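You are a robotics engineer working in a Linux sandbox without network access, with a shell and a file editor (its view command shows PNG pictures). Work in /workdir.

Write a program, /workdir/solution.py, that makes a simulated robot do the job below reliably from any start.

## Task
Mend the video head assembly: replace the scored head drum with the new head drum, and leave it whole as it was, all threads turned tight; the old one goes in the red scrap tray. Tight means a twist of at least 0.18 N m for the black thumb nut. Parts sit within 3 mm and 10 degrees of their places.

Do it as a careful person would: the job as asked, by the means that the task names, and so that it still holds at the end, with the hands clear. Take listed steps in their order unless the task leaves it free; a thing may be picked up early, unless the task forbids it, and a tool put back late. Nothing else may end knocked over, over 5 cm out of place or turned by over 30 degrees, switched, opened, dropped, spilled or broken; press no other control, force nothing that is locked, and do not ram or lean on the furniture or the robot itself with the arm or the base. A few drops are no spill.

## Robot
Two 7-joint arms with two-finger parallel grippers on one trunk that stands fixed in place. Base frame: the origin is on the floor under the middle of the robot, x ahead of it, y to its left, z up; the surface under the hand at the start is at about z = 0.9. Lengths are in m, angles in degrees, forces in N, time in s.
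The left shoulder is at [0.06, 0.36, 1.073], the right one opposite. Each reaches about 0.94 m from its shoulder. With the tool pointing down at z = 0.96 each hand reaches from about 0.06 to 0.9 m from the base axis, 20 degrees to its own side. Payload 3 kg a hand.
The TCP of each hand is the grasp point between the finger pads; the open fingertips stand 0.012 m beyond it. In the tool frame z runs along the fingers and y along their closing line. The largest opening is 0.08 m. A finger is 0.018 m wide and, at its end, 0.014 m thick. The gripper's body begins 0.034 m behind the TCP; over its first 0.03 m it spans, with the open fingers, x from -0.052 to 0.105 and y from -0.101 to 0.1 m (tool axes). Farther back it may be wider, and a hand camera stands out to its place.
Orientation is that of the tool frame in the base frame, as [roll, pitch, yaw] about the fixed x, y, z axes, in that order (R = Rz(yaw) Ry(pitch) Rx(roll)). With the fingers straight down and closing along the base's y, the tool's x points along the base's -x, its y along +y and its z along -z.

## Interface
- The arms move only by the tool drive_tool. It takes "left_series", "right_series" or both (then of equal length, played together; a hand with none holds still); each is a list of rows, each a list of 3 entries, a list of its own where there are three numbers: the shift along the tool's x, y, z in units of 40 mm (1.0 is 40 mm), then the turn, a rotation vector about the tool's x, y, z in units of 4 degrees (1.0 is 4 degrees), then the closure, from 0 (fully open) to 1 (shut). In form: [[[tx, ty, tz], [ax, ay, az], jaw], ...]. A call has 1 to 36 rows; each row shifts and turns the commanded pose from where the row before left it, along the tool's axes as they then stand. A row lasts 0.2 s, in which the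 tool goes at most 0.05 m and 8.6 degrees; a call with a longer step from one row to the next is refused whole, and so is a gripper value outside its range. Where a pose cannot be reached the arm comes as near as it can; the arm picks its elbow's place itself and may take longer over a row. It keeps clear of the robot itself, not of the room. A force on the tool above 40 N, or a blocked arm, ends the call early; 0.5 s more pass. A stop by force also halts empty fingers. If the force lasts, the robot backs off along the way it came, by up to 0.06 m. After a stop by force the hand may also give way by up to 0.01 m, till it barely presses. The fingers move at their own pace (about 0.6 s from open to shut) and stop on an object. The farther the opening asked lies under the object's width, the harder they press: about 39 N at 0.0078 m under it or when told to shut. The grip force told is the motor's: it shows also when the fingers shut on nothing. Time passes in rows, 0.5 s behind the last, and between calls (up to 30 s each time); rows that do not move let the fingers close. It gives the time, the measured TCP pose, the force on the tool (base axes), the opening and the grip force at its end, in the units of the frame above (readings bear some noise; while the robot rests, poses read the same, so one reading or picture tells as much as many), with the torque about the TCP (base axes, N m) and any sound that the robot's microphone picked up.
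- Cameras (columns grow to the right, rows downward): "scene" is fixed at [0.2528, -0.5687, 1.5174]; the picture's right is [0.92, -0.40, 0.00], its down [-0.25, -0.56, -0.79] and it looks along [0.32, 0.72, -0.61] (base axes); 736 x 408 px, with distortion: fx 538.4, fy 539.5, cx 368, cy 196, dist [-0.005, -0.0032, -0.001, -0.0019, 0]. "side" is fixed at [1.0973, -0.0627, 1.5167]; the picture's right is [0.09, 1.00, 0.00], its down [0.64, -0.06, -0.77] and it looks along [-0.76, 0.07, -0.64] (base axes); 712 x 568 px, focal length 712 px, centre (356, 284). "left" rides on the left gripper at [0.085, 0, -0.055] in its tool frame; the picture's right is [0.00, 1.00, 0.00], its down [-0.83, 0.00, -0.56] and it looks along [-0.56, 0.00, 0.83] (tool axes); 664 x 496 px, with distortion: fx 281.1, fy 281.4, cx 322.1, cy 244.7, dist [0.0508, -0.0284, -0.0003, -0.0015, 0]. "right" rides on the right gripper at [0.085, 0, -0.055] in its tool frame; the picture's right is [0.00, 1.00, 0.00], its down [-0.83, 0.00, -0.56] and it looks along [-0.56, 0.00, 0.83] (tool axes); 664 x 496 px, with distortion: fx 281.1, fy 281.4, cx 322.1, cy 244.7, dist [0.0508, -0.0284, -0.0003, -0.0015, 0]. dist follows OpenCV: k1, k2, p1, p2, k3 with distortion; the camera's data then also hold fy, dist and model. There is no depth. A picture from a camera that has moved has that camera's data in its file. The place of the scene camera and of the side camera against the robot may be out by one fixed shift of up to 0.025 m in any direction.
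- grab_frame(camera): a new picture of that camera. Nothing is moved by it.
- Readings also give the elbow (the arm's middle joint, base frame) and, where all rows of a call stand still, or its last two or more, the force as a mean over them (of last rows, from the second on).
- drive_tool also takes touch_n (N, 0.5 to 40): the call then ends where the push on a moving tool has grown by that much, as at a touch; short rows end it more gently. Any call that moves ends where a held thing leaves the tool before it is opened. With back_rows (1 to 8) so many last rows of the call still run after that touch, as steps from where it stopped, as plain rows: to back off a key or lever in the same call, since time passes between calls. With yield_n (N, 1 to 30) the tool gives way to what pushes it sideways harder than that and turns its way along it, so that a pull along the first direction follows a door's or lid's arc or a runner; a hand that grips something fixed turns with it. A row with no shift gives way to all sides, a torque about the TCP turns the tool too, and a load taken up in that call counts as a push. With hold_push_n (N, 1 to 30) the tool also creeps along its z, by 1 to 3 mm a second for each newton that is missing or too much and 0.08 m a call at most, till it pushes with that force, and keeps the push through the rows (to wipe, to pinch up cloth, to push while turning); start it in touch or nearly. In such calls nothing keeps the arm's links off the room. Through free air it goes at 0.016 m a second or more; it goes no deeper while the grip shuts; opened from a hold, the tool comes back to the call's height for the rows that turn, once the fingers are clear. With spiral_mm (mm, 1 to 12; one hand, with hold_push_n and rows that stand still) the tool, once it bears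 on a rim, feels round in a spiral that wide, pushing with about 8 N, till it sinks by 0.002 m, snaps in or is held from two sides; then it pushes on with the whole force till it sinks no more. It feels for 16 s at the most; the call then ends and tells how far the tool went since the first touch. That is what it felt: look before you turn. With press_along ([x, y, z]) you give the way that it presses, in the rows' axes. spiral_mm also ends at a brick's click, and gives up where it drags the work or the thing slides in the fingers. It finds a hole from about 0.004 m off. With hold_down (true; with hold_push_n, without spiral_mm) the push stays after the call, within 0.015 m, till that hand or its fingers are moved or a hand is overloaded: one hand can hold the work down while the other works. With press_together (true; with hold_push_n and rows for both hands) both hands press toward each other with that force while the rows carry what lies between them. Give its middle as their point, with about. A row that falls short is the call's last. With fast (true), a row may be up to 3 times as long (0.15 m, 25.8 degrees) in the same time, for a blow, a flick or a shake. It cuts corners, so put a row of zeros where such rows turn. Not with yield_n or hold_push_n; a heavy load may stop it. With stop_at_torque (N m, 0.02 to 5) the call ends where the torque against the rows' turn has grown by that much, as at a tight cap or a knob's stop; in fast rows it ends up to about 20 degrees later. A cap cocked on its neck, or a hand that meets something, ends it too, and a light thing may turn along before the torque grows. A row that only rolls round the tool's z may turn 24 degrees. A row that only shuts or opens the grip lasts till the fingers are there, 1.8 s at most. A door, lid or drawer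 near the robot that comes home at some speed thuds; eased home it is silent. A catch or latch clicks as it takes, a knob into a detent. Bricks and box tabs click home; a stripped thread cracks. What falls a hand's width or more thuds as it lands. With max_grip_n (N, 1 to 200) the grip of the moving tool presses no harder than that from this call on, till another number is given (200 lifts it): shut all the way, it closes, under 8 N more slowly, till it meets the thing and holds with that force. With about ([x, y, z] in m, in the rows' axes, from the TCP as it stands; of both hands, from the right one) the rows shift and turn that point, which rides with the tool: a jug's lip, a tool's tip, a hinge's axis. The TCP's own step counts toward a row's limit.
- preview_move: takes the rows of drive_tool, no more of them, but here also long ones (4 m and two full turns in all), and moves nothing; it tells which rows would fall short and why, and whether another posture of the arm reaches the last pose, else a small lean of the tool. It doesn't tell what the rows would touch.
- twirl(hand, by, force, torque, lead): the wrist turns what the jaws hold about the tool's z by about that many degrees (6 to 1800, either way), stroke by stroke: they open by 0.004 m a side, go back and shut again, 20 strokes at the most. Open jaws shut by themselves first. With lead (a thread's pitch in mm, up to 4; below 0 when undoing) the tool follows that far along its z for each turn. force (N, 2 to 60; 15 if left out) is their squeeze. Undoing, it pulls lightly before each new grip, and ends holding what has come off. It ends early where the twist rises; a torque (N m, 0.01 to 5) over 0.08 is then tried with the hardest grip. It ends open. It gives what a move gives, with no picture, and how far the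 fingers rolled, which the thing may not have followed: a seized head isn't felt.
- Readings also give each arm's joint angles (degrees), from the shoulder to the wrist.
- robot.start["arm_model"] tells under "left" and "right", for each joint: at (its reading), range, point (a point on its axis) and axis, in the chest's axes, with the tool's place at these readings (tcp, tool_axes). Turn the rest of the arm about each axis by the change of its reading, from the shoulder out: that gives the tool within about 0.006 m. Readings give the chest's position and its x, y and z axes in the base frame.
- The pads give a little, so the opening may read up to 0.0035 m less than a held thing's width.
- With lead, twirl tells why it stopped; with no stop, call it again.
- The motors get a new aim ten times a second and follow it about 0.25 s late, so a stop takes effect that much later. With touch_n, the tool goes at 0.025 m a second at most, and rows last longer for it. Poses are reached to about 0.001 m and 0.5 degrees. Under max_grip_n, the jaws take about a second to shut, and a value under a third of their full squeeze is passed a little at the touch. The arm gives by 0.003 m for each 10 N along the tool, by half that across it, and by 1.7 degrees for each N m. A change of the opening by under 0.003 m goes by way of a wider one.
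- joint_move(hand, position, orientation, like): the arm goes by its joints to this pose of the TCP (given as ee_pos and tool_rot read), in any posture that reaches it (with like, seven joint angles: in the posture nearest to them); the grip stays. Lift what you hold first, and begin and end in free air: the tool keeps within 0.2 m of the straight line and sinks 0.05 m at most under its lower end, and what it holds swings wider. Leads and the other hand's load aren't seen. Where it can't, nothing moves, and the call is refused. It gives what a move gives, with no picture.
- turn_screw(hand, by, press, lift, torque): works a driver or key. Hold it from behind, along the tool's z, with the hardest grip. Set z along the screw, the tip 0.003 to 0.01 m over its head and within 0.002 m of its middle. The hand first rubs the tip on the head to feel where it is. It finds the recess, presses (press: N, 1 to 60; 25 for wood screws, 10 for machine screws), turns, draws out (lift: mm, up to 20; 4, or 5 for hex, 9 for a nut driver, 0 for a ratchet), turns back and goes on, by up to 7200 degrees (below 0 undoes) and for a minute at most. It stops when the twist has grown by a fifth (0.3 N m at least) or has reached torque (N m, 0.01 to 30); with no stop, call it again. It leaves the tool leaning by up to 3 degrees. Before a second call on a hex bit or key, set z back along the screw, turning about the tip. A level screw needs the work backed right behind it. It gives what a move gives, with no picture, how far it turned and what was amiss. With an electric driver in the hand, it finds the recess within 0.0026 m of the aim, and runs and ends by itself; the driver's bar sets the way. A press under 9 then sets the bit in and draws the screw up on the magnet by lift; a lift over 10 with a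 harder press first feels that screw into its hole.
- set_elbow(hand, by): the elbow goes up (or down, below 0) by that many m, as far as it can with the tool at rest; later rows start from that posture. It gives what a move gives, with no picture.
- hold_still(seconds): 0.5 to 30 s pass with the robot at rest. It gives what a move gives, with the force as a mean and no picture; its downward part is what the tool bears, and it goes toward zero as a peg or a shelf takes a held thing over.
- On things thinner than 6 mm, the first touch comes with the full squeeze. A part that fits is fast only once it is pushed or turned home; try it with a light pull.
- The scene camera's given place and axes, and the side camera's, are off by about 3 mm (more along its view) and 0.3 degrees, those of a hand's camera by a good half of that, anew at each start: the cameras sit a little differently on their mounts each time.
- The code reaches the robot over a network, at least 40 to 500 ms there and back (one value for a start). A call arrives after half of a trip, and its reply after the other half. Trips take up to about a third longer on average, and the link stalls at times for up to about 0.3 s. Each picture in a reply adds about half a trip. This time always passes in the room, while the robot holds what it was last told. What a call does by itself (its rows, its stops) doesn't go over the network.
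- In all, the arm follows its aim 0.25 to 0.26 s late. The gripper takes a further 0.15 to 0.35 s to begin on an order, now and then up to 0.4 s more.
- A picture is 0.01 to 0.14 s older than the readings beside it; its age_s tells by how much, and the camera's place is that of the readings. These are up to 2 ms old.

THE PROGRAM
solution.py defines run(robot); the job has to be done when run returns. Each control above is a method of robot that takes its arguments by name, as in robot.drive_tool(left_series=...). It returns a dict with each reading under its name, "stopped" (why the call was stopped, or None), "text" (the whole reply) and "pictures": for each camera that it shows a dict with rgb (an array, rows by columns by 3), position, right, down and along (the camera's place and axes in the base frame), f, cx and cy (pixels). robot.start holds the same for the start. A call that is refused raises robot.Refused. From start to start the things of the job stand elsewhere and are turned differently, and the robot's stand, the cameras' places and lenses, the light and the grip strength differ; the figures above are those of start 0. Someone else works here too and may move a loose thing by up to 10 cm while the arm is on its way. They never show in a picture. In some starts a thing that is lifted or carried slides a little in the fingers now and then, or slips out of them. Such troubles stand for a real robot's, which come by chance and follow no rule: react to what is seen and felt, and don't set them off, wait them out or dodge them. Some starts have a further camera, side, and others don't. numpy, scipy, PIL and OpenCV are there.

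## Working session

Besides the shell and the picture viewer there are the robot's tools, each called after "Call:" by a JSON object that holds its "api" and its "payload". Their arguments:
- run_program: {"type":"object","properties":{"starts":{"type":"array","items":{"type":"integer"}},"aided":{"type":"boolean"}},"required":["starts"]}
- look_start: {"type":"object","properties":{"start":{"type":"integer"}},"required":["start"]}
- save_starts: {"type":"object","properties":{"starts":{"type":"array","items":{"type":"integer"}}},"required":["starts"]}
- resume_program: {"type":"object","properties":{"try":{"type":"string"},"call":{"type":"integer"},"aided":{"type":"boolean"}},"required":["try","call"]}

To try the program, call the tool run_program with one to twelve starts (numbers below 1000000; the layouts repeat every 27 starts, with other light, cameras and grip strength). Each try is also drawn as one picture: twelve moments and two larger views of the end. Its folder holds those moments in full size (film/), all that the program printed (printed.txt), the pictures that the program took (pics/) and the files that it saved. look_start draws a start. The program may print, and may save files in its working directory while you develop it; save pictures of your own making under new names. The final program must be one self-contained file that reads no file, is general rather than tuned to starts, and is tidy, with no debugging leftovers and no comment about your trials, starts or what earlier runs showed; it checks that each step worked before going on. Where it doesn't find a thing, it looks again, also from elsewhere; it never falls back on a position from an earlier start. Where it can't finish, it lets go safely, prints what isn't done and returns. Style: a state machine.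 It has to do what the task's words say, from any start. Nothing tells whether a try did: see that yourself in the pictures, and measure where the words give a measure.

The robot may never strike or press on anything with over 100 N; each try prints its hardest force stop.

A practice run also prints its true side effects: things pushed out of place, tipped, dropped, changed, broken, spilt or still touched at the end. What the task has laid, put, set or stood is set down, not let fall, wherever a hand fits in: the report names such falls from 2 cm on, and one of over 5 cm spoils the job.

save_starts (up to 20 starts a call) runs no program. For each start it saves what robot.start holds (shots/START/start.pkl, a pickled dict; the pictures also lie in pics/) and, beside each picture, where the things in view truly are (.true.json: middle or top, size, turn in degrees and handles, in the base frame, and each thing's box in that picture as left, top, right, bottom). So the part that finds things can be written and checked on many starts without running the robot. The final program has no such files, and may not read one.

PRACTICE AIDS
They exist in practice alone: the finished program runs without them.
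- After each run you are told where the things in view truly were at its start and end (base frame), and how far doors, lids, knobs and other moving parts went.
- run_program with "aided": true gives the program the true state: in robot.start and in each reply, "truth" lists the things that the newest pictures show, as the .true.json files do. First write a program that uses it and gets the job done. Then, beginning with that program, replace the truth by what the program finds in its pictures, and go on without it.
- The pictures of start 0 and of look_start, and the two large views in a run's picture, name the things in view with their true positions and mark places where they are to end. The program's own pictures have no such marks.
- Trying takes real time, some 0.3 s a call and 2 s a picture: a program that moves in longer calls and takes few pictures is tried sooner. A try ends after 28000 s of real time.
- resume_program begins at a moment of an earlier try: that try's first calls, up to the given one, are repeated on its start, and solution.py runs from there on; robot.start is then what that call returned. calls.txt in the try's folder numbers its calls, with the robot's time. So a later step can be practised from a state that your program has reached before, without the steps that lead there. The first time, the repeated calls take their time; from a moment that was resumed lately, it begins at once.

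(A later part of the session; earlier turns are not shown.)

```bash
cd /workdir; sed -n 1,480p src/e_job.py
```

```text
# -------------------------------------------------------------------------------- the job

GRASP = 0.0155              # the TCP's height over the foot of a part that it holds
HOVER = 0.045               # how far over its goal the hand stops to look
OVERVIEW = BENCH + 0.145    # the TCP's height for looking at the stand or the tray
TRAY_FLOOR, PLATE = 0.004, 0.018
PITCH = 1.25                # of the spindle's thread, in mm
TIGHT = 0.25                # N m that the thumb nut must bear; well over the 0.18 asked
BINDING = 0.15              # N m at which the loose nut counts as binding
NUT_RISE = 0.0075           # how far over its seat the nut meets the thread
TILTS = (0, 5, -5, 10, -10, 15, -15, 20, -20, 25, -25)
SLIDES = [Pose(np.array([x, 0, z]), Rotation.from_euler("y", lean, degrees=True).as_matrix())
          for x, z, lean in product((0, -0.006, 0.006), (0, -0.005, 0.005), (0, -12, 12, -24, 24))]
RELAY = 3.0                 # the cost of putting a part down to take it anew
HEMMED_IN = 10.0            # the cost of a grasp at which the part is first fetched out
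BLOCKED = 60.0              # the cost at which the hand would surely run into something
ATTEMPTS = 14               # for one step; three times as many for the whole job
SURVEY = [[(0.56, 0.16, 1.15, 0), (0.70, 0.16, 1.13, 0)],
          [(0.72, 0.26, 1.12, -80), (0.62, 0.40, 1.14, 0)],
          [(0.50, 0.20, 1.14, 40), (0.72, 0.16, 1.14, 80)]]

SEARCH = [(0, 0, 1.06), (0, 0, 1.14), (0, 0.22, 1.14), (0, -0.22, 1.14), (0.2, 0, 1.12)]


class Unfinished(Exception):
    """The job cannot be carried on."""


@dataclass
class Stance:
    """A pose of one tool, with the cost that ranks it."""
    arm: Arm
    position: np.ndarray
    yaw: float
    tilt: float
    cost: float = 0.0

    @property
    def pose(self):
        return Pose(self.position, tool_rotation(self.yaw, self.tilt))


class Repair:
    """The state machine. Each state is a method that returns the next state."""

    def __init__(self, robot):
        self.robot = robot
        readings = dict(robot.start)
        self.arms = [Arm(robot, name, readings) for name in SIDE]
        self.arm = None
        self.room = Room()
        things = make_things()
        self.things = list(things.values())
        self.stand, self.tray = things["stand"], things["tray"]
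        self.old, self.new = things["old"], things["new"]
        self.flywheel, self.nut, self.brush = things["flywheel"], things["nut"], things["brush"]
        self.steps = [(self.brush, "bench"), (self.nut, "bench"), (self.flywheel, "bench"),
                      (self.old, "tray"), (self.new, "stand"), (self.flywheel, "stand"),
                      (self.nut, "stand"), (self.brush, "stand")]
        self.setbacks = 0       # in the present step
        self.spare = 3 * ATTEMPTS
        self.misfits = 0        # with the present grasp
        self.shunned = []       # stances at which the hand met something
        self.refitted = []      # parts that were taken off again as they looked wrong

    def run(self):
        state = self.survey
        while state:
            try:
                state = state()
            except (Setback, self.robot.Refused) as setback:
                print(f"Trying again: {setback}")
                self.setbacks, self.spare = self.setbacks + 1, self.spare - 1
                state = self.choose if self.setbacks < ATTEMPTS and self.spare else self.give_up
            except Unfinished as reason:
                print(f"Stopping: {reason}")
                state = self.give_up

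    @property
    def part(self):
        return self.steps[0][0]

    @property
    def goal(self):
        return self.steps[0][1]

    # States

    def survey(self):
        """Looks over the bench with both hands until stand, tray and new drum are found."""
        wanted = [self.stand, self.tray, self.new]
        for stops in SURVEY:
            views = [view for stop in stops for view in self.look_with_both(*stop)]
            for thing in [thing for thing in wanted if thing.pose is None]:
                pose = search(thing, self.model(thing), views, BENCH, (0.7, 0), 0.45,
                              lambda pose: self.vacant(pose, thing))
                if pose:
                    self.put(thing, self.keyed(thing, pose, views) or pose)
                    self.room.forget(thing)
            if all(thing.pose for thing in wanted):
                self.room.find_edge(self.stand.pose.position)
                return self.choose
        raise Unfinished("not found: " + ", ".join(t.name for t in wanted if t.pose is None))

    def choose(self):
        """Picks what the first open step needs next."""
        if not all(thing.pose for thing in self.things):
            return self.survey
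        if any(thing.place == "lost" for thing in self.things):
            return self.find
        if not self.steps:
            return self.inspect
        if self.part.place == self.goal and not self.part.askew:
            self.steps.pop(0)
            self.setbacks, self.shunned = 0, []
            return self.choose
        if self.part.place == "stand":
            return self.take_off
        if self.part.place != "hand":
            return self.pick_up
        if self.goal == "bench" or self.part.askew:
            return self.park
        if self.misfits > 1 or not self.delivery(self.part, self.arm, self.arm.hold):
            return self.regrasp
        return self.scrap if self.goal == "tray" else self.install

    def find(self):
        """Searches from above and from several sides for what is not where it was."""
        thing = next(thing for thing in self.things if thing.place == "lost")
        last = thing.pose.position
        holding = [arm for arm in self.arms if arm.part]
        arm = self.use(holding[0] if holding else self.nearest_arm(last))
        if thing.seat and not arm.calibrated:
            return self.calibrate
        if not arm.part:
            arm.open(WIDE)
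        ruled_out = []
        for x, y, height in SEARCH:
            centre = np.r_[last[:2] + (x, y), height]
            if (self.trace(thing, centre, ruled_out) if thing.seat
                    else self.spot(thing, self.look_around(centre), centre, 0.35)):
                return self.choose
        raise Unfinished(f"the {thing.name} is not to be found")

    def calibrate(self):
        """Finds how the camera sits on the hand, from views of the stand from three sides."""
        arm, stand = self.arm, self.stand
        arm.open(WIDE)
        views = self.look_around(np.r_[stand.pose.position[:2], OVERVIEW])
        self.locate(stand, views[1])
        match = fit(self.model(stand), stand.pose, views, calibrate=True)
        if match.share < CONVINCING:
            raise Setback("the views of the stand do not agree")
        arm.mount[:], arm.calibrated = match.mount, True
        self.put(stand, match.pose)
        return self.choose

    def take_off(self):
        """Takes the topmost part off the stand."""
        stance = self.grasp_for(self.part)
        if not self.use(stance.arm).calibrated:
            return self.calibrate
        self.seize(stance, self.stand)
        if self.part is self.nut:
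            self.unscrew()
        self.draw_up(BENCH + SPINDLE_TOP + GRASP + 0.01)
        return self.choose

    def pick_up(self):
        """Lifts the part from where it lies, or has it dragged out if it is hemmed in."""
        part, stance = self.part, self.grasp_for(self.part)
        if not self.use(stance.arm).calibrated:
            return self.calibrate
        if not part.askew and stance.cost > HEMMED_IN:
            if self.setbacks % 3 < 2 and self.way_out(part)[0].cost < HEMMED_IN:
                return self.nudge
            part.askew = True
            return self.pick_up
        if part.askew and (stance.cost > 3 * HEMMED_IN or any(
                span(other.position - stance.position) < 0.03 for other in self.shunned)):
            if self.way_out(part)[0].cost < BLOCKED:
                return self.nudge
        if stance.cost > BLOCKED:
            part.place = "lost"
            raise Setback(f"the fingers cannot get at the {part.name}")
        self.seize(stance, part)
        if part.askew:
            self.draw_up(self.arm.position[2] + HOVER)
        else:
            self.arm.rise(self.arm.position[2] + HOVER)
        return self.choose

    def nudge(self):
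        """Drags a part that the fingers cannot get around into the open, under their tips."""
        stance, shift = self.way_out(self.part)
        arm = self.use(stance.arm)
        arm.shut()
        self.travel(stance, HOVER)
        self.part.place, self.shunned = "lost", []
        if arm.move(stance.position - 0.006 * UP, step=0.003, touch_n=3):
            arm.press(4, arm.rows([(arm.position + shift, arm.yaw, arm.tilt)], 0.003), touch_n=12)
        arm.rise(stance.position[2] + HOVER)
        raise Setback(f"the {self.part.name} was hemmed in")

    def park(self):
        """Sets the held part down on a free stretch of the bench, as upright as can be."""
        part, stance = self.arm.part, self.parking()
        self.travel(stance, HOVER)
        if not part.askew and self.has_slid(self.look()):
            stance = self.parking()
            self.travel(stance, HOVER)
        self.set_down(stance, "bench")
        if part.askew:
            part.place = "lost"
            raise Setback(f"the {part.name} lay askew and needs another look")
        self.locate(part, self.look())
        return self.choose

    def regrasp(self):
        """Sets down a part that cannot get to its goal as it is held."""
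        self.park()
        raise Setback(f"the {self.part.name} needs another grasp")

    def scrap(self):
        """Sets the old drum down in the middle of the tray."""
        arm = self.arm
        self.travel(self.delivery(self.old, arm, arm.hold), HOVER)
        self.set_down(self.aim(self.tray), "tray")
        self.locate(self.old, self.look())
        return self.choose

    def install(self):
        """Puts the held part on its spindle or post and makes it fast."""
        part, arm = self.part, self.arm
        entry = SPINDLE_TOP - part.seat[2]
        self.travel(self.delivery(part, arm, arm.hold), entry + 0.03)
        stance = self.aim(self.stand)
        try:
            self.thread_on(stance, entry)
        except Setback:
            self.misfits += 1
            if arm.part:
                arm.rise(stance.position[2] + entry + 0.012, step=0.004)
            raise
        fast = part is not self.nut or self.screw_on(stance)
        self.let_go("stand")
        if not fast:
            self.steps.insert(0, (part, "bench"))
            raise Setback("the thumb nut does not turn home")
        return self.confirm

    def confirm(self):
        """Checks by sight that the part sits at its place, and has it refitted once if not."""
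        part, views = self.part, []
        for turn in (None, -90, 90):
            views.append(self.look_at(self.stand.pose.position, turn, OVERVIEW) if turn else self.look())
            self.locate(self.stand, views[-1])
            if self.sits_on_stand(part, views):
                return self.choose
        if part in self.refitted:
            print(f"The {part.name} was felt to be at its seat, but could not be seen there.")
            return self.choose
        self.refitted.append(part)
        self.steps.insert(0, (part, "bench"))
        raise Setback(f"the {part.name} does not look seated")

    def inspect(self):
        """Makes sure that the old drum still lies in the tray, and takes the hands away."""
        self.use(self.nearest_arm(self.tray.pose.position)).open(WIDE)
        view = self.look_at(self.tray.pose.position, 0, OVERVIEW)
        self.spot(self.tray, [view], self.tray.pose.position, 0.15)
        self.locate(self.old, view)
        if self.level_at(self.old.pose.position) != BENCH + TRAY_FLOOR:
            self.old.place = "bench"
            self.steps.append((self.old, "tray"))
            raise Setback("the scored drum is not in the tray")
        self.rest(self.arm)
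        print("Done: the new drum is in, the nut is tight and the scored drum lies in the tray.")
        return None

    def give_up(self):
        """Puts down what is held, takes the hands away and tells what is left to do."""
        self.steps.insert(0, (None, "bench"))
        for release in (self.park, self.park, self.lay_down, self.lay_down):
            try:
                if self.arm and self.arm.part:
                    release()
                for arm in self.arms:
                    self.rest(arm)
                break
            except (Setback, Unfinished, self.robot.Refused) as reason:
                print(f"While withdrawing: {reason}")
        left = [f"{part.name} to the {goal}" for part, goal in self.steps[1:]]
        print("Not done: " + (", ".join(left) or "the last check"))
        return None

    # What is where

    def model(self, thing):
        """The shapes of a thing; those of the stand with all that sits on it."""
        riders = [part for part in self.things if part.place == "stand" and thing is self.stand]
        return thing.shapes + [shape.raised(part.seat[2], part.seat[0])
                               for part in riders for shape in part.shapes]

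    def seat(self, part):
        return self.stand.pose.carrying(Pose.upright(part.seat))

    def put(self, thing, pose):
        thing.pose = pose
        if thing is self.stand:
            for part in self.things:
                if part.place == "stand":
                    part.pose = self.seat(part)

    def standing(self, *apart):
        return [thing for thing in self.things
                if thing.pose and thing.place not in ("hand", "lost") and thing not in apart]

    def vacant(self, pose, thing):
        """Whether a pose is over the bench and no other known part has that place."""
        middle = pose.to_base(thing.middle)
        return middle[0] > self.room.edge and not any(
            np.linalg.norm(other.pose.to_base(other.middle) - middle) < 0.011
            for other in self.standing(thing) if thing.seat and other.seat)

    def keyed(self, thing, pose, views):
        """The pose with the yaw that matters for fitting the thing; None if that is not seen."""
        return hole_turn(pose, views) if thing is self.new else pose

    def locate(self, thing, view):
        """Finds a thing in a fresh view; a setback if it is not close to where it was."""
        before = thing.pose
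        match = fit(self.model(thing), before, [view])
        if match.share > PLAIN or not self.spot(thing, [view], before.position, 0.15):
            if match.share < CONVINCING:
                thing.place = "lost"
                raise Setback(f"the {thing.name} is not where it was")
            self.put(thing, self.keyed(thing, match.pose, [view])
                     or Pose.upright(match.pose.position, before.yaw))
        if span(thing.pose.position - before.position) > 0.012:
            raise Setback(f"the {thing.name} has moved")

    def level_at(self, points, inset=0.0):
        """The height of what bears a part at points: the tray, the stand's plate or the bench."""
        tray, plate = (thing.shapes[0].beyond(thing.pose.to_own(points)) < -inset
                       for thing in (self.tray, self.stand))
        return BENCH + TRAY_FLOOR * tray + PLATE * plate

    def spot(self, thing, views, centre, radius):
        """Searches views for an upright thing and notes its place; tells whether it was found."""
        pose = search(thing, self.model(thing), views, BENCH, centre, radius,
                      lambda pose: self.vacant(pose, thing))
        if pose is None:
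            return False
        if thing.seat and self.tray.pose and self.level_at(pose.position) == BENCH + TRAY_FLOOR:
            pose = fit(thing.shapes, Pose(pose.position + TRAY_FLOOR * UP, pose.rotation), views).pose
        if thing.place == "lost":
            thing.place = "bench"
        self.put(thing, self.keyed(thing, pose, views) or pose)
        return True

    def trace(self, part, centre, ruled_out):
        """Searches around a point for a part that may have fallen; tells whether it was found."""
        roof = Room.widened(self.room.heights(self.standing(), 0.012), 0.03)
        hull, guesses = part.hull, []

        def allowed(pose):
            middle, points = pose.to_base(part.middle), pose.to_base(hull)
            return (np.all(points[:, 2] > self.level_at(points, 0.006) - 0.008)
                    and points[:, 2].min() < BENCH + Room.at(roof, middle) + 0.015
                    and all(span(middle - point) > 0.015 for point in ruled_out)
                    and self.vacant(pose, part))

        for radius in (0.3, 0.04):
            views = self.look_around(centre)
            for view in views:
                view.screen = view.screen or (self.model(self.stand)[2:], self.stand.pose, 0)
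            near = span(self.room.ground - centre) < radius
            spots = np.vstack([self.room.ground[near & (height < roof + 0.04)] + height * UP
                               for height in np.arange(0.006, 0.115, 0.005)])
            match = search_fallen(part, views, spots, allowed, guesses)
            if not match:
                break
            middle = match.pose.to_base(part.middle)
            if (match.share > max(part.proof, PLAIN * (radius > 0.1))
                    and span(middle - centre) < 0.04):
                self.note_lie(part, match, views)
                return True
            centre, guesses = middle + 0.14 * UP, [match.pose]
        if radius < 0.1:
            ruled_out.append(centre)
        return False

    def note_lie(self, part, match, views):
        """Notes how a found part lies: on its spindle or post, flat and upright, or askew."""
        middle = match.pose.to_base(part.middle)
        offset = middle - self.seat(part).to_base(part.middle)
        if span(offset) < 0.005 and abs(offset[2] - 0.004) < 0.009:
            if self.steps and self.goal == "stand":
                self.steps.insert(0, (part, "bench"))
            part.place, part.pose, part.askew = "stand", self.seat(part), False
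            return
        level = self.level_at(middle)
        upright = Pose.upright([*middle[:2], level], match.pose.yaw)
        upended = upright.turned_about(part.height / 2 * UP, np.diag([1, -1, -1]))
        flat = max((fit(part.shapes, pose, views, reaches=(5, 3, 2)) for pose in (upright, upended)),
                   key=lambda match: match.support)
        lies_flat = flat.found > 0.88 * match.found and flat.share > match.share - 0.1
        part.pose = (flat if lies_flat else match).pose
        if part.reversible and part.pose.lean > 90:
            part.turn_over()
        part.place = "bench"
        part.askew = not lies_flat or part.pose.lean > 90 or level == BENCH + PLATE
        if not part.askew:
            part.pose = self.keyed(part, part.pose, views) or part.pose

    def sits_on_stand(self, part, views):
        seat = self.seat(part)
        match = fit(part.shapes, seat, views, RAISED)
        return (match.share > CONVINCING
                and np.linalg.norm(match.pose.position - seat.position) < 0.003
                and (part is not self.brush or abs(wrap(match.pose.yaw - seat.yaw)) < 6))

    def has_slid(self, view):
        """Measures how the part lies in the fingers, and takes note if that has changed."""
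        arm, part = self.arm, self.arm.part
        between = [View(view.picture, arm.mount, arm.opening + 0.014)]
        best = steady = fit(part.shapes, part.pose, between, RAISED, reaches=(4, 3, 2))
        if steady.share < 0.55:
            best = max((fit(part.shapes, arm.pose.carrying(slide.carrying(arm.hold)), between, FREE)
                        for slide in SLIDES), key=lambda match: match.found)
        slid = best.share > PLAIN and best.found > 1.4 * steady.found
        if slid:
            part.pose = best.pose
        if part is self.new and best.share > PLAIN:
            part.pose = hole_turn(best.pose, between) or part.pose
        arm.hold = part.pose.relative(arm.pose)
        return slid

    def aim(self, landmark):
        """The stance for delivering the held part, from a fresh view of it and its goal."""
        view = self.look()
        self.has_slid(view)
        self.locate(landmark, view)
        stance = self.delivery(self.part, self.arm, self.arm.hold)
        if not stance or np.hypot(stance.yaw - self.arm.yaw, 2 * (stance.tilt - self.arm.tilt)) > 25:
            raise Setback(f"the {self.part.name} needs another approach")
        return stance

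    # Looking

    def look(self):
        view = self.arm.look()
        self.room.carve(view)
        return view

    def look_with_both(self, x, y, z, yaw):
        rows = [arm.rows([(np.array([x, y * arm.side, z]), yaw * arm.side, 0)]) for arm in self.arms]
        count = max(map(len, rows))
        for first in range(0, count, 36):
            self.arms[0].call("drive_tool", **{
                f"{arm.name}_series": (own + arm.still(count - len(own)))[first:first + 36]
                for arm, own in zip(self.arms, rows)})
        views = [arm.look() for arm in self.arms]
        for arm, view in zip(self.arms, views):
            arm.resting = False
            self.room.carve(view)
        return views

    def look_at(self, point, turn, height):
        """A view from over a point, with the tool turned against the arm's direction."""
        arm = self.arm
        self.travel(Stance(arm, np.r_[point[:2], height], arm.bearing(point) + turn * arm.side, 0))
        return self.look()

    def look_around(self, point):
        """Views from three sides, with the tool at a point; from others after setbacks."""
        turns = np.array([-90, 0, 90]) - (0, 0, 40, 80)[self.setbacks % 4]
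        if self.arm.side * (self.arm.yaw - self.arm.bearing(point)) > turns[1]:
            turns = turns[::-1]
```

```bash
cd /workdir; sed -n 481,940p src/e_job.py
```

```text
        return [self.look_at(point, turn, point[2]) for turn in turns]

    # Planning

    def nearest_arm(self, point):
        return min(self.arms, key=lambda arm: span(point - arm.shoulder))

    def clearance(self, part):
        """How wide the fingers open to take or leave a part."""
        return part.width + 0.018

    def rank(self, arm, positions, yaws, tilts, points, crowding, hover):
        """The costs of tool poses: how crowded and how strained they are."""
        positions = np.broadcast_to(positions, (len(yaws), 3))
        cost = np.maximum(arm.strain(positions, yaws, tilts),
                          arm.strain(positions + hover * UP, yaws, tilts))
        for stance in self.shunned:
            cost += 5 * ((span(positions - stance.position) < 0.02) & (stance.arm is arm)
                         & (np.hypot(yaws - stance.yaw, tilts - stance.tilt) < 20))
        able = np.flatnonzero(np.isfinite(cost))
        for first in range(0, len(able), 1000):
            some = able[first:first + 1000]
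            cost[some] += crowding(arm.body(points, positions[some], yaws[some], tilts[some]))
        return cost

    def upright_grasps(self, part):
        """Positions, yaws, tilts and costs of the tool for taking a part that stands upright."""
        turns = np.arange(-360, 361, 180 if part is self.brush else 10)
        upright = part is self.nut and "stand" in (part.place, self.goal)
        yaws, tilts = grid(part.pose.yaw + turns, TILTS[:1] if upright else TILTS)
        positions = np.tile(part.pose.position + GRASP * UP, (len(yaws), 1))
        return positions, yaws, tilts, np.abs(tilts) * (0.2 if part.place == "stand" else 0.1)

    def righting_grasps(self, part, crowding):
        """The same for a part that lies askew: the better a tilt of the hand rights it, the
        cheaper. The fingers may take it off its middle, and even by its corners."""
        axes = part.pose.rotation.T
        level = axes[np.abs(axes[:, 2]).argmin() if part.period else 2]
        yaws, tilts = grid(np.arange(heading(level) % 6, 360, 6), range(-55, 31, 5))
        middle, tools = part.pose.to_base(part.middle), tool_rotation(yaws, tilts)
        hull, hand = (part.pose.to_base(part.hull) - middle) @ tools, hand_points(self.clearance(part))
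        tips, lowest = hand[hand[:, 2] > 0] @ tools.transpose(0, 2, 1), (hand @ tools[:, 2].T).min(0)

        def awkwardness(offset):
            """The cost of having the part's middle at this point of the tool's frame."""
            positions = middle - tools @ offset
            x, y, z = np.moveaxis(hull + offset, -1, 0)
            beside = np.abs(y) - self.clearance(part) / 2
            in_the_way = ((np.abs(x) < 0.0105) & (beside > -0.003) & (beside < 0.018) & (z < 0.0135)
                          | (np.abs(x) < 0.027) & (z < -0.031))
            return (60 * np.linalg.norm(offset) + 10 * in_the_way.any(axis=1)
                    + crowding(tips + positions[:, None])
                    + np.where(positions[:, 2] + lowest > self.level_at(middle) + 0.001, 0, np.inf))

        offsets = np.column_stack(grid((0, -0.004, 0.004, -0.008, 0.008, -0.0105, 0.0105), [0],
                                       np.arange(0, 0.013, 0.002)))
        awkward = np.column_stack([awkwardness(offset) for offset in offsets])
        positions = middle - np.einsum("nij,nj->ni", tools, offsets[awkward.argmin(axis=1)])
        closing = np.abs(tools[..., 1] @ part.pose.rotation)
        skew = np.arccos(np.minimum(1, closing.max(axis=1) if part.period
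                                    else np.maximum(span(closing), closing[:, 2])))
        ups = tool_rotation(0, np.arange(-55, 31, 5))[:, 2] @ tools.transpose(0, 2, 1)
        cost = (awkward.min(axis=1) - crowding(tips + positions[:, None]) + 8 * skew
                + 0.005 * np.abs(tilts)
                + np.maximum(part.disarray(ups @ part.pose.rotation).min(axis=1), 0.75))
        return (np.vstack([positions] * 2), np.r_[yaws, yaws - 360], np.tile(tilts, 2),
                np.tile(cost, 2))

    def grasps(self, part):
        """The ways to take a part where it is, the cheapest first."""
        crowding = crowding_of(self.room.heights(self.standing(part)))
        *poses, own = (self.righting_grasps(part, crowding) if part.askew
                       else self.upright_grasps(part))
        hover = SPINDLE_TOP - part.seat[2] + 0.005 if part.place == "stand" else HOVER
        stances = []
        for arm in self.arms:
            cost = own + self.rank(arm, *poses, hand_points(self.clearance(part)), crowding, hover)
            cost += 0.002 * np.abs(poses[1] - arm.yaw) if arm is self.arm else 1.0
            stances += [Stance(arm, *pose) for pose in zip(*poses, cost) if np.isfinite(pose[-1])]
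        return sorted(stances, key=lambda stance: stance.cost)

    def grasp_for(self, part):
        """The best grasp, counting in whether the part gets to its goal with it."""
        stances = self.grasps(part)
        if not stances:
            part.place = "lost"
            raise Setback(f"the {part.name} is out of reach")
        hemmed_in = part.place == "bench" and stances[0].cost > HEMMED_IN
        if self.goal == "bench" or part.askew or hemmed_in:
            return stances[0]
        best, least = stances[0], stances[0].cost + RELAY + self.ease_of_goal(part)
        crowding = self.crowding_at_goal(part)
        for stance in stances:
            if stance.cost > least:
                break
            end = self.delivery(part, stance.arm, part.pose.relative(stance.pose), crowding)
            if end and stance.cost + end.cost < least:
                best, least = stance, stance.cost + end.cost
        return best

    def way_out(self, part):
        """The stance with the fingertips on a part, and the shift that drags it into the open."""
        crowding = crowding_of(self.room.heights(self.standing(part)))
        hull, middle = part.pose.to_base(part.hull), part.pose.to_base(part.middle)
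        shift = min((0.04 * turned(angle)[:, 0] for angle in range(0, 360, 15)), key=lambda shift: (
            sum(crowding(hull + share * shift) for share in (0.25, 0.5, 0.75, 1))
            - 200 * span(middle + shift - self.stand.pose.position)
            + 2000 * max(self.room.edge + 0.06 - middle[0] - shift[0], 0)))
        yaws, tilts, x, y = grid(range(-360, 361, 15), (0, 15, -15, 30, -30, -45),
                                 (0, -0.008, 0.008), (0, -0.011, 0.011))
        tools, contacts = tool_rotation(yaws, tilts), np.c_[x, y, np.full(len(x), 0.012)]
        lowest = (tilts == 0) | (x * tools[:, 2, 0] < 0)
        yaws, tilts, tools, contacts = (each[lowest] for each in (yaws, tilts, tools, contacts))
        top = hull[span(hull - middle) < 0.8 * part.width, 2].max() - 0.002
        positions = np.r_[middle[:2], top] - np.einsum("nij,nj->ni", tools, contacts)
        stances = []
        for arm in self.arms:
            cost = 0.08 * np.abs(tilts) + 40 * span(contacts) + (arm is not self.arm)
            for share in (0, 0.5, 1):
                cost += self.rank(arm, positions + share * shift, yaws, tilts, hand_points(0),
                                  crowding, HOVER)
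            stances += [Stance(arm, *pose) for pose in zip(positions, yaws, tilts, cost)]
        return min(stances, key=lambda stance: stance.cost), shift

    def ease_of_goal(self, part):
        """The least cost at which any hand could deliver a part that it holds well."""
        crowding = self.crowding_at_goal(part)
        holds = [Pose.upright([0, 0, 0]).relative(Pose(GRASP * UP, tool_rotation(yaw, tilt)))
                 for yaw in (0, 180) for tilt in TILTS[:1 if part is self.nut else 7]]
        ends = [self.delivery(part, arm, hold, crowding) for arm in self.arms for hold in holds]
        if not any(ends):
            raise Unfinished(f"the {self.goal} is out of reach")
        return min(end.cost for end in ends if end)

    def crowding_at_goal(self, part):
        return crowding_of(self.room.heights(self.standing(part, self.tray)))

    def stances_for(self, hold, foot, headings):
        """Positions, yaws and tilts of the tool that stand a held part upright at a point."""
        up = hold.rotation[:, 2]
        tilt = np.degrees(np.arctan2(-up[0], -up[2]))
        ahead = heading(tool_rotation(0, tilt) @ hold.rotation[:, 0])
        yaws = np.asarray(headings, float) - ahead
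        tilts = np.full(len(yaws), tilt)
        return foot - tool_rotation(yaws, tilts) @ hold.position, yaws, tilts

    def delivery(self, part, arm, hold, crowding=None):
        """The best stance that brings a part held in this way to its goal, or None."""
        if self.goal == "tray":
            foot, hover = self.tray.pose.position + TRAY_FLOOR * UP, HOVER
            level = heading(tool_rotation(0) @ hold.rotation[:, 0])
            headings = self.tray.pose.yaw + level + np.arange(-495, 496, 90)
        else:
            foot, hover = self.seat(part).position, SPINDLE_TOP - part.seat[2] + 0.005
            step = 360 if part in (self.new, self.brush) else 10
            headings = self.stand.pose.yaw + np.arange(-360, 361, step)
        positions, yaws, tilts = self.stances_for(hold, foot, headings)
        cost = self.rank(arm, positions, yaws, tilts, hand_points(self.clearance(part)),
                         crowding or self.crowding_at_goal(part), hover)
        cost += np.abs(tilts) * (0.5 if self.goal == "stand" and part is not self.brush else 0.1)
        if part is self.flywheel:
            cost += 0.5 * (np.abs(wrap(headings - self.stand.pose.yaw)) > 1)
        if part is self.nut and (abs(tilts[0]) > 3 or span(hold.position) > 0.002):
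            return None
        order = cost + 0.002 * np.abs(yaws - arm.yaw)
        best = order.argmin()
        if cost[best] > (np.inf if self.goal == "tray" else 8) or not np.isfinite(cost[best]):
            return None
        return Stance(arm, positions[best], yaws[best], tilts[best], cost[best])

    def landing(self):
        """Where the bench is, in the tool's frame, when the held part is set down as nearly
        upright as the hand allows."""
        arm = self.arm
        tools = tool_rotation(0, np.arange(-65, 36))
        ups = tools[:, 2].T
        load, hand = ((points @ ups).min(axis=0) for points in (arm.load(), hand_points(0)))
        best = np.argmin(arm.part.disarray(ups.T @ arm.hold.rotation) + 50 * np.maximum(load - hand, 0))
        tool = Pose(np.zeros(3), tools[best])
        middle = tool.carrying(arm.hold).to_base(arm.part.middle)
        return Pose.upright([*middle[:2], min(load[best], hand[best])]).relative(tool)

    def parking(self):
        """The stance that sets the held part down at the best free spot; turned aside if it is
        to be taken in another way."""
        arm, part = self.arm, self.arm.part
        turn = 60 * (self.goal != "bench" or part.askew)
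        heights = self.room.heights(self.standing())
        spots = self.room.ground[::4, ::4].reshape(-1, 3)
        space = [Room.at(cv2.distanceTransform(np.uint8(heights <= level), cv2.DIST_L2, 5), spots)
                 * Room.CELL for level in (0, 0.04)]
        target = self.tray if self.goal == "tray" else self.stand
        taker = self.nearest_arm(target.pose.position)
        far = np.maximum(span(spots - taker.shoulder), span(spots - arm.shoulder))
        cost = (30 * np.maximum(0.07 + part.width / 2 - space[0], 0)
                + 15 * np.maximum(0.12 - space[1], 0) + 60 * np.maximum(far - 0.75, 0)
                + 20 * np.maximum(self.room.edge + 0.08 - spots[:, 0], 0)
                + 3 * span(spots - target.pose.position))
        cost[(space[0] < part.width / 2 + 0.01) | (spots[:, 0] < self.room.edge + 0.04)] = np.inf
        crowding = crowding_of(heights)
        points = np.vstack([hand_points(self.clearance(part)), arm.load()])
        landing, headings = self.landing(), arm.yaw + np.arange(-360, 361, 15)
        stances = []
        for k in np.argsort(cost)[:80]:
            positions, yaws, tilts = self.stances_for(landing, spots[k] + 0.001 * UP, headings)
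            total = (cost[k] + self.rank(arm, positions, yaws, tilts, points, crowding, HOVER)
                     + (0.012 if turn else 0.004) * np.abs(np.abs(yaws - arm.yaw) - turn))
            best = total.argmin()
            stances.append(Stance(arm, positions[best], yaws[best], tilts[best], total[best]))
        best = min(stances, key=lambda stance: stance.cost)
        if not np.isfinite(best.cost):
            raise Unfinished(f"there is no room for the {part.name}")
        return best

    # Moving

    def use(self, arm):
        """Makes an arm the working one, with the other out of its way."""
        for other in self.arms:
            if other is not arm:
                self.rest(other)
        self.arm, arm.resting = arm, False
        return arm

    def rest(self, arm):
        if not arm.resting:
            arm.rise(BENCH + 0.17, step=0.03)
            arm.move(np.array([0.42, 0.48 * arm.side, 1.09]), 0, 0)
            arm.resting = True

    def route(self, arm, corners, end, roof):
        """Tool poses (x, y, z, yaw, tilt) by way of corners, as low over everything as is safe."""
        start = np.r_[arm.position, arm.yaw, arm.tilt]
        corners = np.array([start[:2], *corners, end[:2]])
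        gone = np.cumsum(np.r_[0, span(np.diff(corners, axis=0)) + 1e-6])
        count = int(max(gone[-1] / 0.016, span(end[3:] - start[3:]) / ROW_TURN)) + 2
        way = np.linspace(start, end, count)
        for axis in (0, 1):
            way[:, axis] = np.interp(np.linspace(0, gone[-1], count), gone, corners[:, axis])
        points = np.vstack([hand_points(arm.opening), arm.load()])
        points = arm.body(points, way[:, :3], way[:, 3], way[:, 4])
        needed = way[:, 2] + np.max(BENCH + Room.at(roof, points) - points[..., 2], axis=1)
        needed = np.maximum(needed, BENCH + GRASP + HOVER)
        needed[[0, -1]] = np.maximum(needed[[0, -1]], way[[0, -1], 2])
        needed = np.maximum(needed, np.maximum(np.r_[needed[1:], 0], np.r_[0, needed[:-1]]))
        way[:, 2] = np.minimum(np.maximum.accumulate(needed),
                               np.maximum.accumulate(needed[::-1])[::-1])
        way[:, 2] = np.maximum(way[:, 2], min(start[2], end[2]))
        return way

    def exposure(self, arm, way, roof):
        """A cost for carrying a part far, high up, over other things, by the bench's edge or
        over the gap between post and spindle, where no finger could follow it."""
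        gap = self.stand.pose.to_base([0.75 * POST, 0, 0])
        risk = (way[:, 2] - BENCH - 0.045 + 0.02 * (Room.at(roof, way) > 0)
                + 0.1 * (span(way[:, :3] - gap) < 0.04)
                + 0.05 * (way[:, 0] < self.room.edge + 0.08)
                + (arm.stretch(way[:, :3], way[:, 3], way[:, 4]) > REACH))
        return span(np.diff(way, axis=0)) @ risk[1:]

    def travel(self, stance, hover=0.0):
        """Goes to a point over a stance; with a part, around what is tall rather than over it."""
        arm = stance.arm
        end = np.r_[stance.position + hover * UP, stance.yaw, stance.tilt]
        margins = (0.02, 0.012) if arm.part else (0.028, 0.018)
        roof = Room.widened(self.room.heights(self.standing()), *margins)
        detours = [[self.stand.pose.to_base(turned(angle)[:, 0] * radius)[:2]]
                   for radius in (0.09, 0.13) for angle in range(0, 360, 30) if arm.part]
        way = min((self.route(arm, corners, end, roof) for corners in [[]] + detours),
                  key=lambda way: self.exposure(arm, way, roof))
        arm.rise(way[0, 2], step=0.03)
        poses = [(arm.within_reach(pose[:3], *pose[3:]), *pose[3:]) for pose in way[1:]]
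        if arm.drive(arm.rows(poses)):
            raise Setback(f"the {arm.name} hand met something on its way")
        goal = arm.within_reach(end[:3], stance.yaw, stance.tilt)
        if np.linalg.norm(arm.position - goal) > 0.004:
            arm.move(goal, stance.yaw, stance.tilt, step=0.02)
        if hover and np.linalg.norm(arm.position - goal) > 0.01:
            self.shunned.append(stance)
            raise Setback(f"the {arm.name} hand does not get there")

    # Handling

    def seize(self, stance, landmark):
        """Closes the fingers on the part, guided by fresh views of the landmark."""
        arm, part = stance.arm, self.part
        arm.open(self.clearance(part))
        self.travel(stance, max(HOVER, BENCH + 0.135 - stance.position[2])
                    if landmark is self.stand else HOVER)
        if part.askew:
            part.place = "lost"
            self.approach(stance)
        else:
            stance = self.approach_by_sight(stance, part, landmark)
        arm.settle(stance.position, stance.yaw, stance.tilt)
        arm.shut()
        x, y, z = arm.pose.to_own(part.pose.to_base(part.hull)).T
        between = y[(np.abs(x) < 0.0105) & (z < 0.012)]
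        widths = [part.width] + ([np.ptp(between)] if part.askew and len(between) else [])
        if not max(min(widths) - 0.005, 0.008) < arm.opening < max(widths) + 0.003:
            arm.open(self.clearance(part))
            arm.rise(stance.position[2] + HOVER)
            part.place = "lost"
            raise Setback(f"the fingers did not close on the {part.name}")
        self.note_hold(part)

    def note_hold(self, part):
        arm = self.arm
        arm.part, arm.hold, part.place = part, part.pose.relative(arm.pose), "hand"
        arm.hold.position[1] -= arm.hold.to_base(part.middle)[1]
        arm.girth, self.misfits = min(arm.opening, part.width), 0

    def approach_by_sight(self, stance, part, landmark):
        """Comes down to a part; gives the stance as the views on the way have corrected it."""
        before = part.pose
        self.locate(landmark, self.look())
        turn = wrap(part.pose.yaw - before.yaw) if part in (self.brush, self.new) else 0
        if abs(turn) > 12:
            raise Setback(f"the {part.name} has turned")
        stance = replace(stance, position=part.pose.position + GRASP * UP, yaw=stance.yaw + turn)
        self.approach(stance)
        if landmark is part and self.setbacks % 4 < 3:
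            try:
                self.locate(part, self.look())
            except Setback:
                stance.arm.rise(stance.position[2] + HOVER)
                raise
        return replace(stance, position=part.pose.position + GRASP * UP)

    def approach(self, stance):
        """Comes straight down to a stance, ready to stop at a touch."""
        arm = stance.arm
        above = np.r_[stance.position[:2], min(arm.position[2], stance.position[2] + 0.035)]
        arm.move(arm.within_reach(above, stance.yaw, stance.tilt), stance.yaw, stance.tilt, step=0.015)
        if arm.move(stance.position, stance.yaw, stance.tilt, step=0.005, touch_n=5):
            self.shunned.append(stance)
            arm.rise(stance.position[2] + HOVER)
            raise Setback(f"the {arm.name} hand met something on its way down")

    def draw_up(self, height):
        """Lifts the held part slowly to a height, and lets go if it is held fast."""
        arm = self.arm
        if arm.rise(height, step=0.004, touch_n=15):
            self.shunned.append(Stance(arm, arm.position, arm.yaw, arm.tilt))
            self.let_go("lost" if self.part.askew else "stand")
            raise Setback(f"the {self.part.name} does not come off")

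    def set_down(self, stance, place):
        """Lowers the held part until it bears on the bench or in the tray, and lets go."""
        arm, part = self.arm, self.arm.part
        arm.settle(np.r_[stance.position[:2], arm.position[2]], stance.yaw, stance.tilt, 0.002)
        touched = arm.move(stance.position + 0.008 * UP, step=0.005, touch_n=4)
        touched = touched or arm.move(stance.position - 0.009 * UP, step=0.002, touch_n=3)
        early = arm.position[2] - stance.position[2] > 0.006 + 0.002 * len(self.shunned)
        if early or not touched:
            self.shunned.append(stance)
            if place == "bench":
                self.room.block(stance.position)
            arm.rise(stance.position[2] + HOVER)
            raise Setback(f"the {part.name} does not come to rest there")
        foot = part.pose.position
        part.pose = Pose.upright([*foot[:2], self.level_at(foot)], part.pose.yaw)
        self.let_go(place)

    def lay_down(self):
        """Lowers the held part on to whatever is under it, and lets go."""
        self.arm.move(np.r_[self.arm.position[:2], BENCH], step=0.005, touch_n=4)
        self.let_go("bench")

    def let_go(self, place):
        arm, part = self.arm, self.arm.part or self.part
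        arm.open(part.width + 0.012)
        part.place = place
        if place == "stand":
            part.pose = self.seat(part)
        if part.askew:
            arm.move(arm.pose.to_base([0, 0, -0.025]), step=0.005)
        arm.rise(BENCH + 0.135 if place == "stand" else arm.position[2] + HOVER, step=0.012)

    def thread_on(self, stance, entry):
        """Lowers the held part over its spindle or post, feeling for the hole if need be."""
        arm, part = self.arm, self.part

        def gap():
            return arm.position[2] - stance.position[2]

        arm.settle(stance.position + (entry + 0.004) * UP, stance.yaw, stance.tilt)
        arm.move(stance.position + (entry - 0.006) * UP, step=0.002, touch_n=3)
        if gap() > entry - 0.003:
            arm.press(8 if part is self.brush else 5, spiral_mm=min(4 + 2 * self.setbacks, 8))
        if gap() > entry - 0.003:
            raise Setback(f"the {part.name} does not find its hole")
        arm.sink(12 if part is self.brush else 6)
        for turn in (8, -8, 16, -16, 24, -24) if part is self.new else ():
            if gap() > 0.003:
                rows = arm.rows([(arm.position, arm.yaw + (stance.yaw + turn - arm.yaw) * k / 8,
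                                  arm.tilt) for k in range(1, 9)])
                arm.press(4, rows, stop_at_torque=0.1)
        if abs(gap() - NUT_RISE * (part is self.nut)) > 0.003:
            raise Setback(f"the {part.name} does not go down to its seat")

    def twirl(self, by, **options):
        arm = self.arm
        arm.part = None
        stopped = arm.call("twirl", hand=arm.name, by=float(by), lead=float(np.sign(by) * PITCH),
                           force=HARD_GRIP, **options)
        arm.jaw = 1 - arm.opening / WIDE
        return stopped or ""

    def unscrew(self):
        """Turns the nut until it is off its thread and in the fingers. Once loosened it is not
        forced: where it binds, it is first turned back in a little."""
        arm, nut = self.arm, self.nut
        hold, nut.place = arm.hold, "stand"
        for call in range(7):
            stopped = self.twirl(-1080, torque=BINDING) if call else self.twirl(-540)
            if "come off" in stopped:
                arm.shut()
                arm.hold = Pose(hold.position * UP, hold.rotation)
                arm.part, nut.place = nut, "hand"
                return
            if stopped:
                self.twirl(135, torque=BINDING)
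        self.let_go("stand")
        raise Setback("the thumb nut does not come off its thread")

    def screw_on(self, stance):
        """Turns the nut down; tells whether it ends at its seat and tight."""
        arm = self.arm
        self.nut.place = "stand"
        for _ in range(5):
            height = arm.position[2]
            stopped = self.twirl(1080, torque=0.2)
            if (stopped or arm.position[2] > height - 0.0015) and self.tighten(stance):
                return arm.position[2] - stance.position[2] < 0.004
        return False

    def tighten(self, stance):
        """Turns the nut on in small steps; tells whether it bears the twist at a standstill."""
        arm = self.arm
        place = arm.position
        arm.open(self.nut.width + 0.014)
        arm.move(place, stance.yaw + 30, 0)
        arm.settle(place, stance.yaw + 30, 0)
        arm.shut(HARD_GRIP)
        for _ in range(30):
            arm.drive([[[0, 0, 0], [0, 0, 0.5], 1.0]] + arm.still(2))
            twist = arm.reading("ft_torque")[2]
            if twist > TIGHT:
                print(f"The thumb nut bears {twist:.2f} N m.")
                return True
        return False


def run(robot):
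    Repair(robot).run()
```

```bash
cd /workdir; cat dev/debug.py; cat dev/x_drop2.py; cat rec.py; cat lg.py; python3 rec.py 034_start63 | tail -40
```

```text
# DEBUG
import pickle as _pk, time as _tm, traceback as _tb
np.set_printoptions(precision=1,suppress=True,linewidth=200)
_L=open('log.txt','w'); _S=dict(n=0,job=None)
_N={'stand':'video head stand','scrap tray':'red scrap tray','new drum':'new head drum','scored drum':'scored head drum','flywheel':'brass flywheel disc','thumb nut':'black thumb nut','brush arm':'orange brush arm'}
def _log(*a):
    print(*a,file=_L,flush=True)
class _Spy:
    def __init__(s,r): s.r=r; s.start=r.start; s.Refused=r.Refused; s.truth=None
    def __getattr__(s,name):
        def f(**kw):
            r=getattr(s.r,name)(**kw); _S['n']+=1
            if name=='grab_frame':
                s.truth=r.get('truth'); j=_S['job']; h=kw['camera']; p=dict(r['pictures'][h]); p['rgb']=cv2.imencode('.png',p['rgb'])[1]
                a=[a for a in j.arms if a.name==h][0]
                _pk.dump((p,{k:v for k,v in a.readings.items() if k not in('pictures','truth','arm_model')},s.truth,a.mount.copy(),{t.name:(t.place,t.pose and (t.pose.position,t.pose.rotation)) for t in j.things}),open(f"k_{_S['n']:03d}{h[0]}.pkl",'wb'))
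                _log(f"  {_S['n']} look {h}")
                return r
            h='left' if 'left_series' in kw or kw.get('hand')=='left' else 'right'
            if name=='hold_still': h=_S['job'].arm.name
            extra=[l[:200] for l in r['text'].split('\n') if l and not l.startswith(('left_','right_','time_s','chest','left joints allow','right joints allow','stops so far','truth'))]
            o={k:(len(v) if 'series' in k else v) for k,v in kw.items() if k!='hand'}
            _log(f"  {_S['n']} t={r.get('time_s')} {name[:5]} {' '.join(f'{k[:5]}={v}' for k,v in o.items())} p={r[h+'_ee_pos']} r={r[h+'_tool_rot']} F={r[h+'_wrist_force']} w={r[h+'_gripper_width']}",' | '.join(extra))
            return r
        return f
def _diff(j,t,pose=None):
    pose=pose or t.pose
    for x in j.robot.truth or []:
        if x['name']==_N[t.name] and 'centre' in x and 'tilt' in x:
            c={'stand':[-0.003,0,0.046],'brush arm':[0.0235,0,0.01],'scrap tray':[0,0,0.012],'thumb nut':[0,0,0.007]}.get(t.name,[0,0,t.height/2])
            return f"err={(pose.to_base(c)-x['centre'])*1000} yaw={wrap(pose.yaw-x['yaw'],t.period or 360):.1f} lean={pose.lean:.1f}/{x['tilt']}"
    return 'no truth'
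def _wrap(name,after=None):
    f=getattr(Repair,name)
    def g(s,*a,**k):
        t0=_tm.process_time()
        if not after: _log(f"== {name} {s.part.name if s.steps and s.part else ''}")
        try: r=f(s,*a,**k)
        except Exception as e:
            _log(f"  !! {name}: {type(e).__name__} {e}")
            if not isinstance(e,(Setback,Unfinished)): _log(_tb.format_exc())
            raise
        if after:
            try: after(s,r,*a)
            except Exception as e: _log(f"  (hook {name} failed: {e})")
        return r
    setattr(Repair,name,g)
for _n in 'survey find take_off pick_up nudge park regrasp scrap install confirm inspect give_up'.split(): _wrap(_n)
_fit=fit
def fit(*a,**k):
    m=_fit(*a,**k); _S['m']=m; return m
_wrap('locate',lambda s,r,t,v:_log(f"  LOC {t.name} {_S['m'].share:.2f}/{_S['m'].shown} {_diff(s,t)}"))
_wrap('calibrate',lambda s,r:_log(f"  CAL {_S['m'].share:.2f} {s.arm.mount[:3]*1000} {_diff(s,s.stand)} edge={s.room.edge:.3f}"))
_wrap('has_slid',lambda s,r,v:_log(f"  HOLD {r} {s.arm.part.name} believed {_diff(s,s.arm.part)} last {_S['m'].share:.2f}/{_S['m'].shown} {_diff(s,s.arm.part,_S['m'].pose)}"))
_wrap('trace',lambda s,r,t,*a:_log(f"  TRACE {r} {t.name} {t.place} askew={t.askew} {_diff(s,t)} at={s.stand.pose.to_own(t.pose.to_base(t.middle))*1000}"))
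_sf=search_fallen
def search_fallen(p,*a):
    m=_sf(p,*a); _log('  FALLEN',m and f"{m.share:.2f}/{m.shown} {_diff(_S['job'],p,m.pose)}"); return m
_wrap('sits_on_stand',lambda s,r,t,v,*a:a or _log(f"  SITS {t.name} {r} {_S['m'].share:.2f}/{_S['m'].shown} {_diff(s,t,_S['m'].pose)}"))
_st=lambda tag:(lambda s,r,*a:_log(f"  {tag} {r.arm.name} {r.position*1000} yaw={r.yaw:.0f} tilt={r.tilt:.0f} cost={r.cost:.2f}"))
_wrap('grasp_for',_st('GRASP')); _wrap('parking',_st('SPOT')); _wrap('aim',_st('GOAL'))
def run(robot):
    j=_S['job']=Repair(_Spy(robot)); j.run(); _log('cpu',_tm.process_time())
_wrap('way_out',lambda s,r,*a:(_st('NUDGE')(s,r[0]),_log(f'  NUDGE shift {r[1]*1000}')))

# practice only: the fingers are opened on the way, to exercise the recovery
_travel=Repair.travel; _I=dict(n={},rng=None)
def _dropping(j,stance,hover=0.0):
    arm=stance.arm; part=arm.part
    if _I['rng'] is None: _I['rng']=np.random.default_rng(int(abs(j.robot.start['left_ee_pos'][0])*1e6)+1)
    rng=_I['rng']
    if not part or part.askew or _I['n'].get(part.name,0)>=1 or sum(_I['n'].values())>=4 or rng.random()>(0.7 if part is not j.flywheel and part is not j.old else 0.3): return _travel(j,stance,hover)
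    drive=arm.drive
    def cut(rows,**o):
        p=arm.position.copy(); R=arm.pose.rotation; ps=[]
        for r in rows:
            p=p+R@np.array(r[0])*0.04; R=R@Rotation.from_rotvec(np.array(r[1])*4,degrees=True).as_matrix(); ps.append(p)
        ps=np.array(ps); d=span(ps-j.stand.pose.position); ok=np.flatnonzero((d>0.025)&(d<0.11))
        if not len(ok) or not arm.part or span(ps[-1]-ps[0])<0.04: return drive(rows,**o)
        k=max(rng.choice(ok)-2,0); jaw=1-(part.width+0.02)/0.08
        out=[[r[0],r[1],jaw if i>=k else 1.0] for i,r in enumerate(rows[:k+5])]
        arm.part=None; arm.jaw=jaw; drive(out,**o); _I['n'][part.name]=1
        part.pose=arm.pose.carrying(arm.hold); part.place='lost'
        raise Setback(f'INJECTED drop of the {part.name}')
    arm.drive=cut
    try: return _travel(j,stance,hover)
    finally: del arm.drive
Repair.travel=_dropping
import sys,re,glob
# recovery lines: rec.py RUN_start [from to]
d=glob.glob(f'runs/{sys.argv[1]}')[0]; lo,hi=(int(sys.argv[2]),int(sys.argv[3])) if len(sys.argv)>2 else (0,9999); n=0; show=False
for l in open(d+'/log.txt'):
    l=l.rstrip(); m=re.match(r'  (\d+) ',l)
    if m: n=int(m[1]); continue
    if l.startswith('  !!'): show=True
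    if l.startswith('== ') and 'confirm' in l: show=False
    if show and lo<=n<=hi and re.match(r'  (TRACE|GRASP|SPOT|NUDGE|!!)',l) and '!! locate' not in l:
        l=re.sub(r'\s+',' ',l).replace('lay askew and needs another look','askew').replace('Setback the ','').replace('brush arm','brush').replace('thumb nut','nut').replace('True ','')
        if 'askew' in l and '!!' in l: continue
        print(n,l[:150])
import sys,re
# compact log: lg.py RUN [from to] ; without a range only the summary lines
import glob
d=glob.glob(f'runs/{sys.argv[1]}')[0] if '_' in sys.argv[1] else sorted(glob.glob(f'runs/{sys.argv[1]}_*'))[0]
lo,hi=(int(sys.argv[2]),int(sys.argv[3])) if len(sys.argv)>2 else (0,-1)
n=0;t=0
for l in open(d+'/log.txt'):
    l=l.rstrip(); m=re.match(r'  (\d+) ',l)
    if m:
        n=int(m[1]); mt=re.search(r't=([\d.]+)',l); t=mt[1] if mt else t
        if lo<=n<=hi: print(l.replace(', ',',')[:260])
    elif hi<0 or lo<=n<=hi: print(l[:200]+(f'   [{n} t={t}]' if l.startswith('==') else ''))
84  !! scrap: Setback INJECTED drop of the scored drum
91  TRACE scored drum bench askew=err=[-0.1 -0.7 0.2] yaw=123.5 lean=0.8/0 at=[100.9 39.3 8.2]
91  GRASP right [714.1 -88.7 917.8] yaw=56 tilt=5 cost=2.43
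97  !! pick_up: right hand met something on its way down
104  TRACE scored drum bench askew=err=[-0.3 -0.6 -0.1] yaw=123.3 lean=0.6/0 at=[100.8 39.2 7.9]
104  GRASP right [714.3 -89.1 919.6] yaw=62 tilt=-15 cost=2.71
104  NUDGE right [718.2 -98.1 926.2] yaw=-30 tilt=0 cost=35.18
104  NUDGE shift [ 10.4 -38.6 0. ]
104  NUDGE right [718.2 -98.1 926.2] yaw=-30 tilt=0 cost=35.18
104  NUDGE shift [ 10.4 -38.6 0. ]
109  !! nudge: scored drum was hemmed in
116  TRACE scored drum bench askew=err=[-0.2 -0.1 0.1] yaw=123.5 lean=0.4/0 at=[131.1 48.7 8.1]
116  GRASP right [ 717.2 -115.8 919.7] yaw=185 tilt=10 cost=13.00
122  !! pick_up: right hand met something on its way down
129  TRACE scored drum bench askew=err=[-0. 0. 0.2] yaw=123.5 lean=0.8/0 at=[131. 48.9 8.2]
129  GRASP right [ 717. -116.3 919.4] yaw=8 tilt=5 cost=13.16
129  NUDGE right [ 726. -115. 926.5] yaw=90 tilt=0 cost=0.20
129  NUDGE shift [ 28.3 -28.3 0. ]
129  NUDGE right [ 726. -115. 926.5] yaw=90 tilt=0 cost=0.20
129  NUDGE shift [ 28.3 -28.3 0. ]
134  !! nudge: scored drum was hemmed in
141  TRACE scored drum bench askew=err=[-0.2 -0.3 -0.4] yaw=123.2 lean=0.7/0 at=[156. 74.1 7.6]
141  GRASP right [ 741.1 -144.2 917.6] yaw=22 tilt=0 cost=19.11
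147  SPOT right [ 611.8 -185.4 919.3] yaw=-39 tilt=1 cost=1.64
161  TRACE scored drum bench askew=False err=[-0.1 -0.4 0. ] yaw=-177.6 lean=0.0/0 at=[203.8 -46.1 8. ]
161  GRASP right [ 629.9 -186.4 915.5] yaw=150 tilt=0 cost=0.01
176  !! aim: scrap tray is not where it was
176  !! scrap: scrap tray is not where it was
207  !! find: Unfinished the scrap tray is not to be found
207  SPOT right [ 620. -144. 917.] yaw=4 tilt=-0 cost=1.44
```

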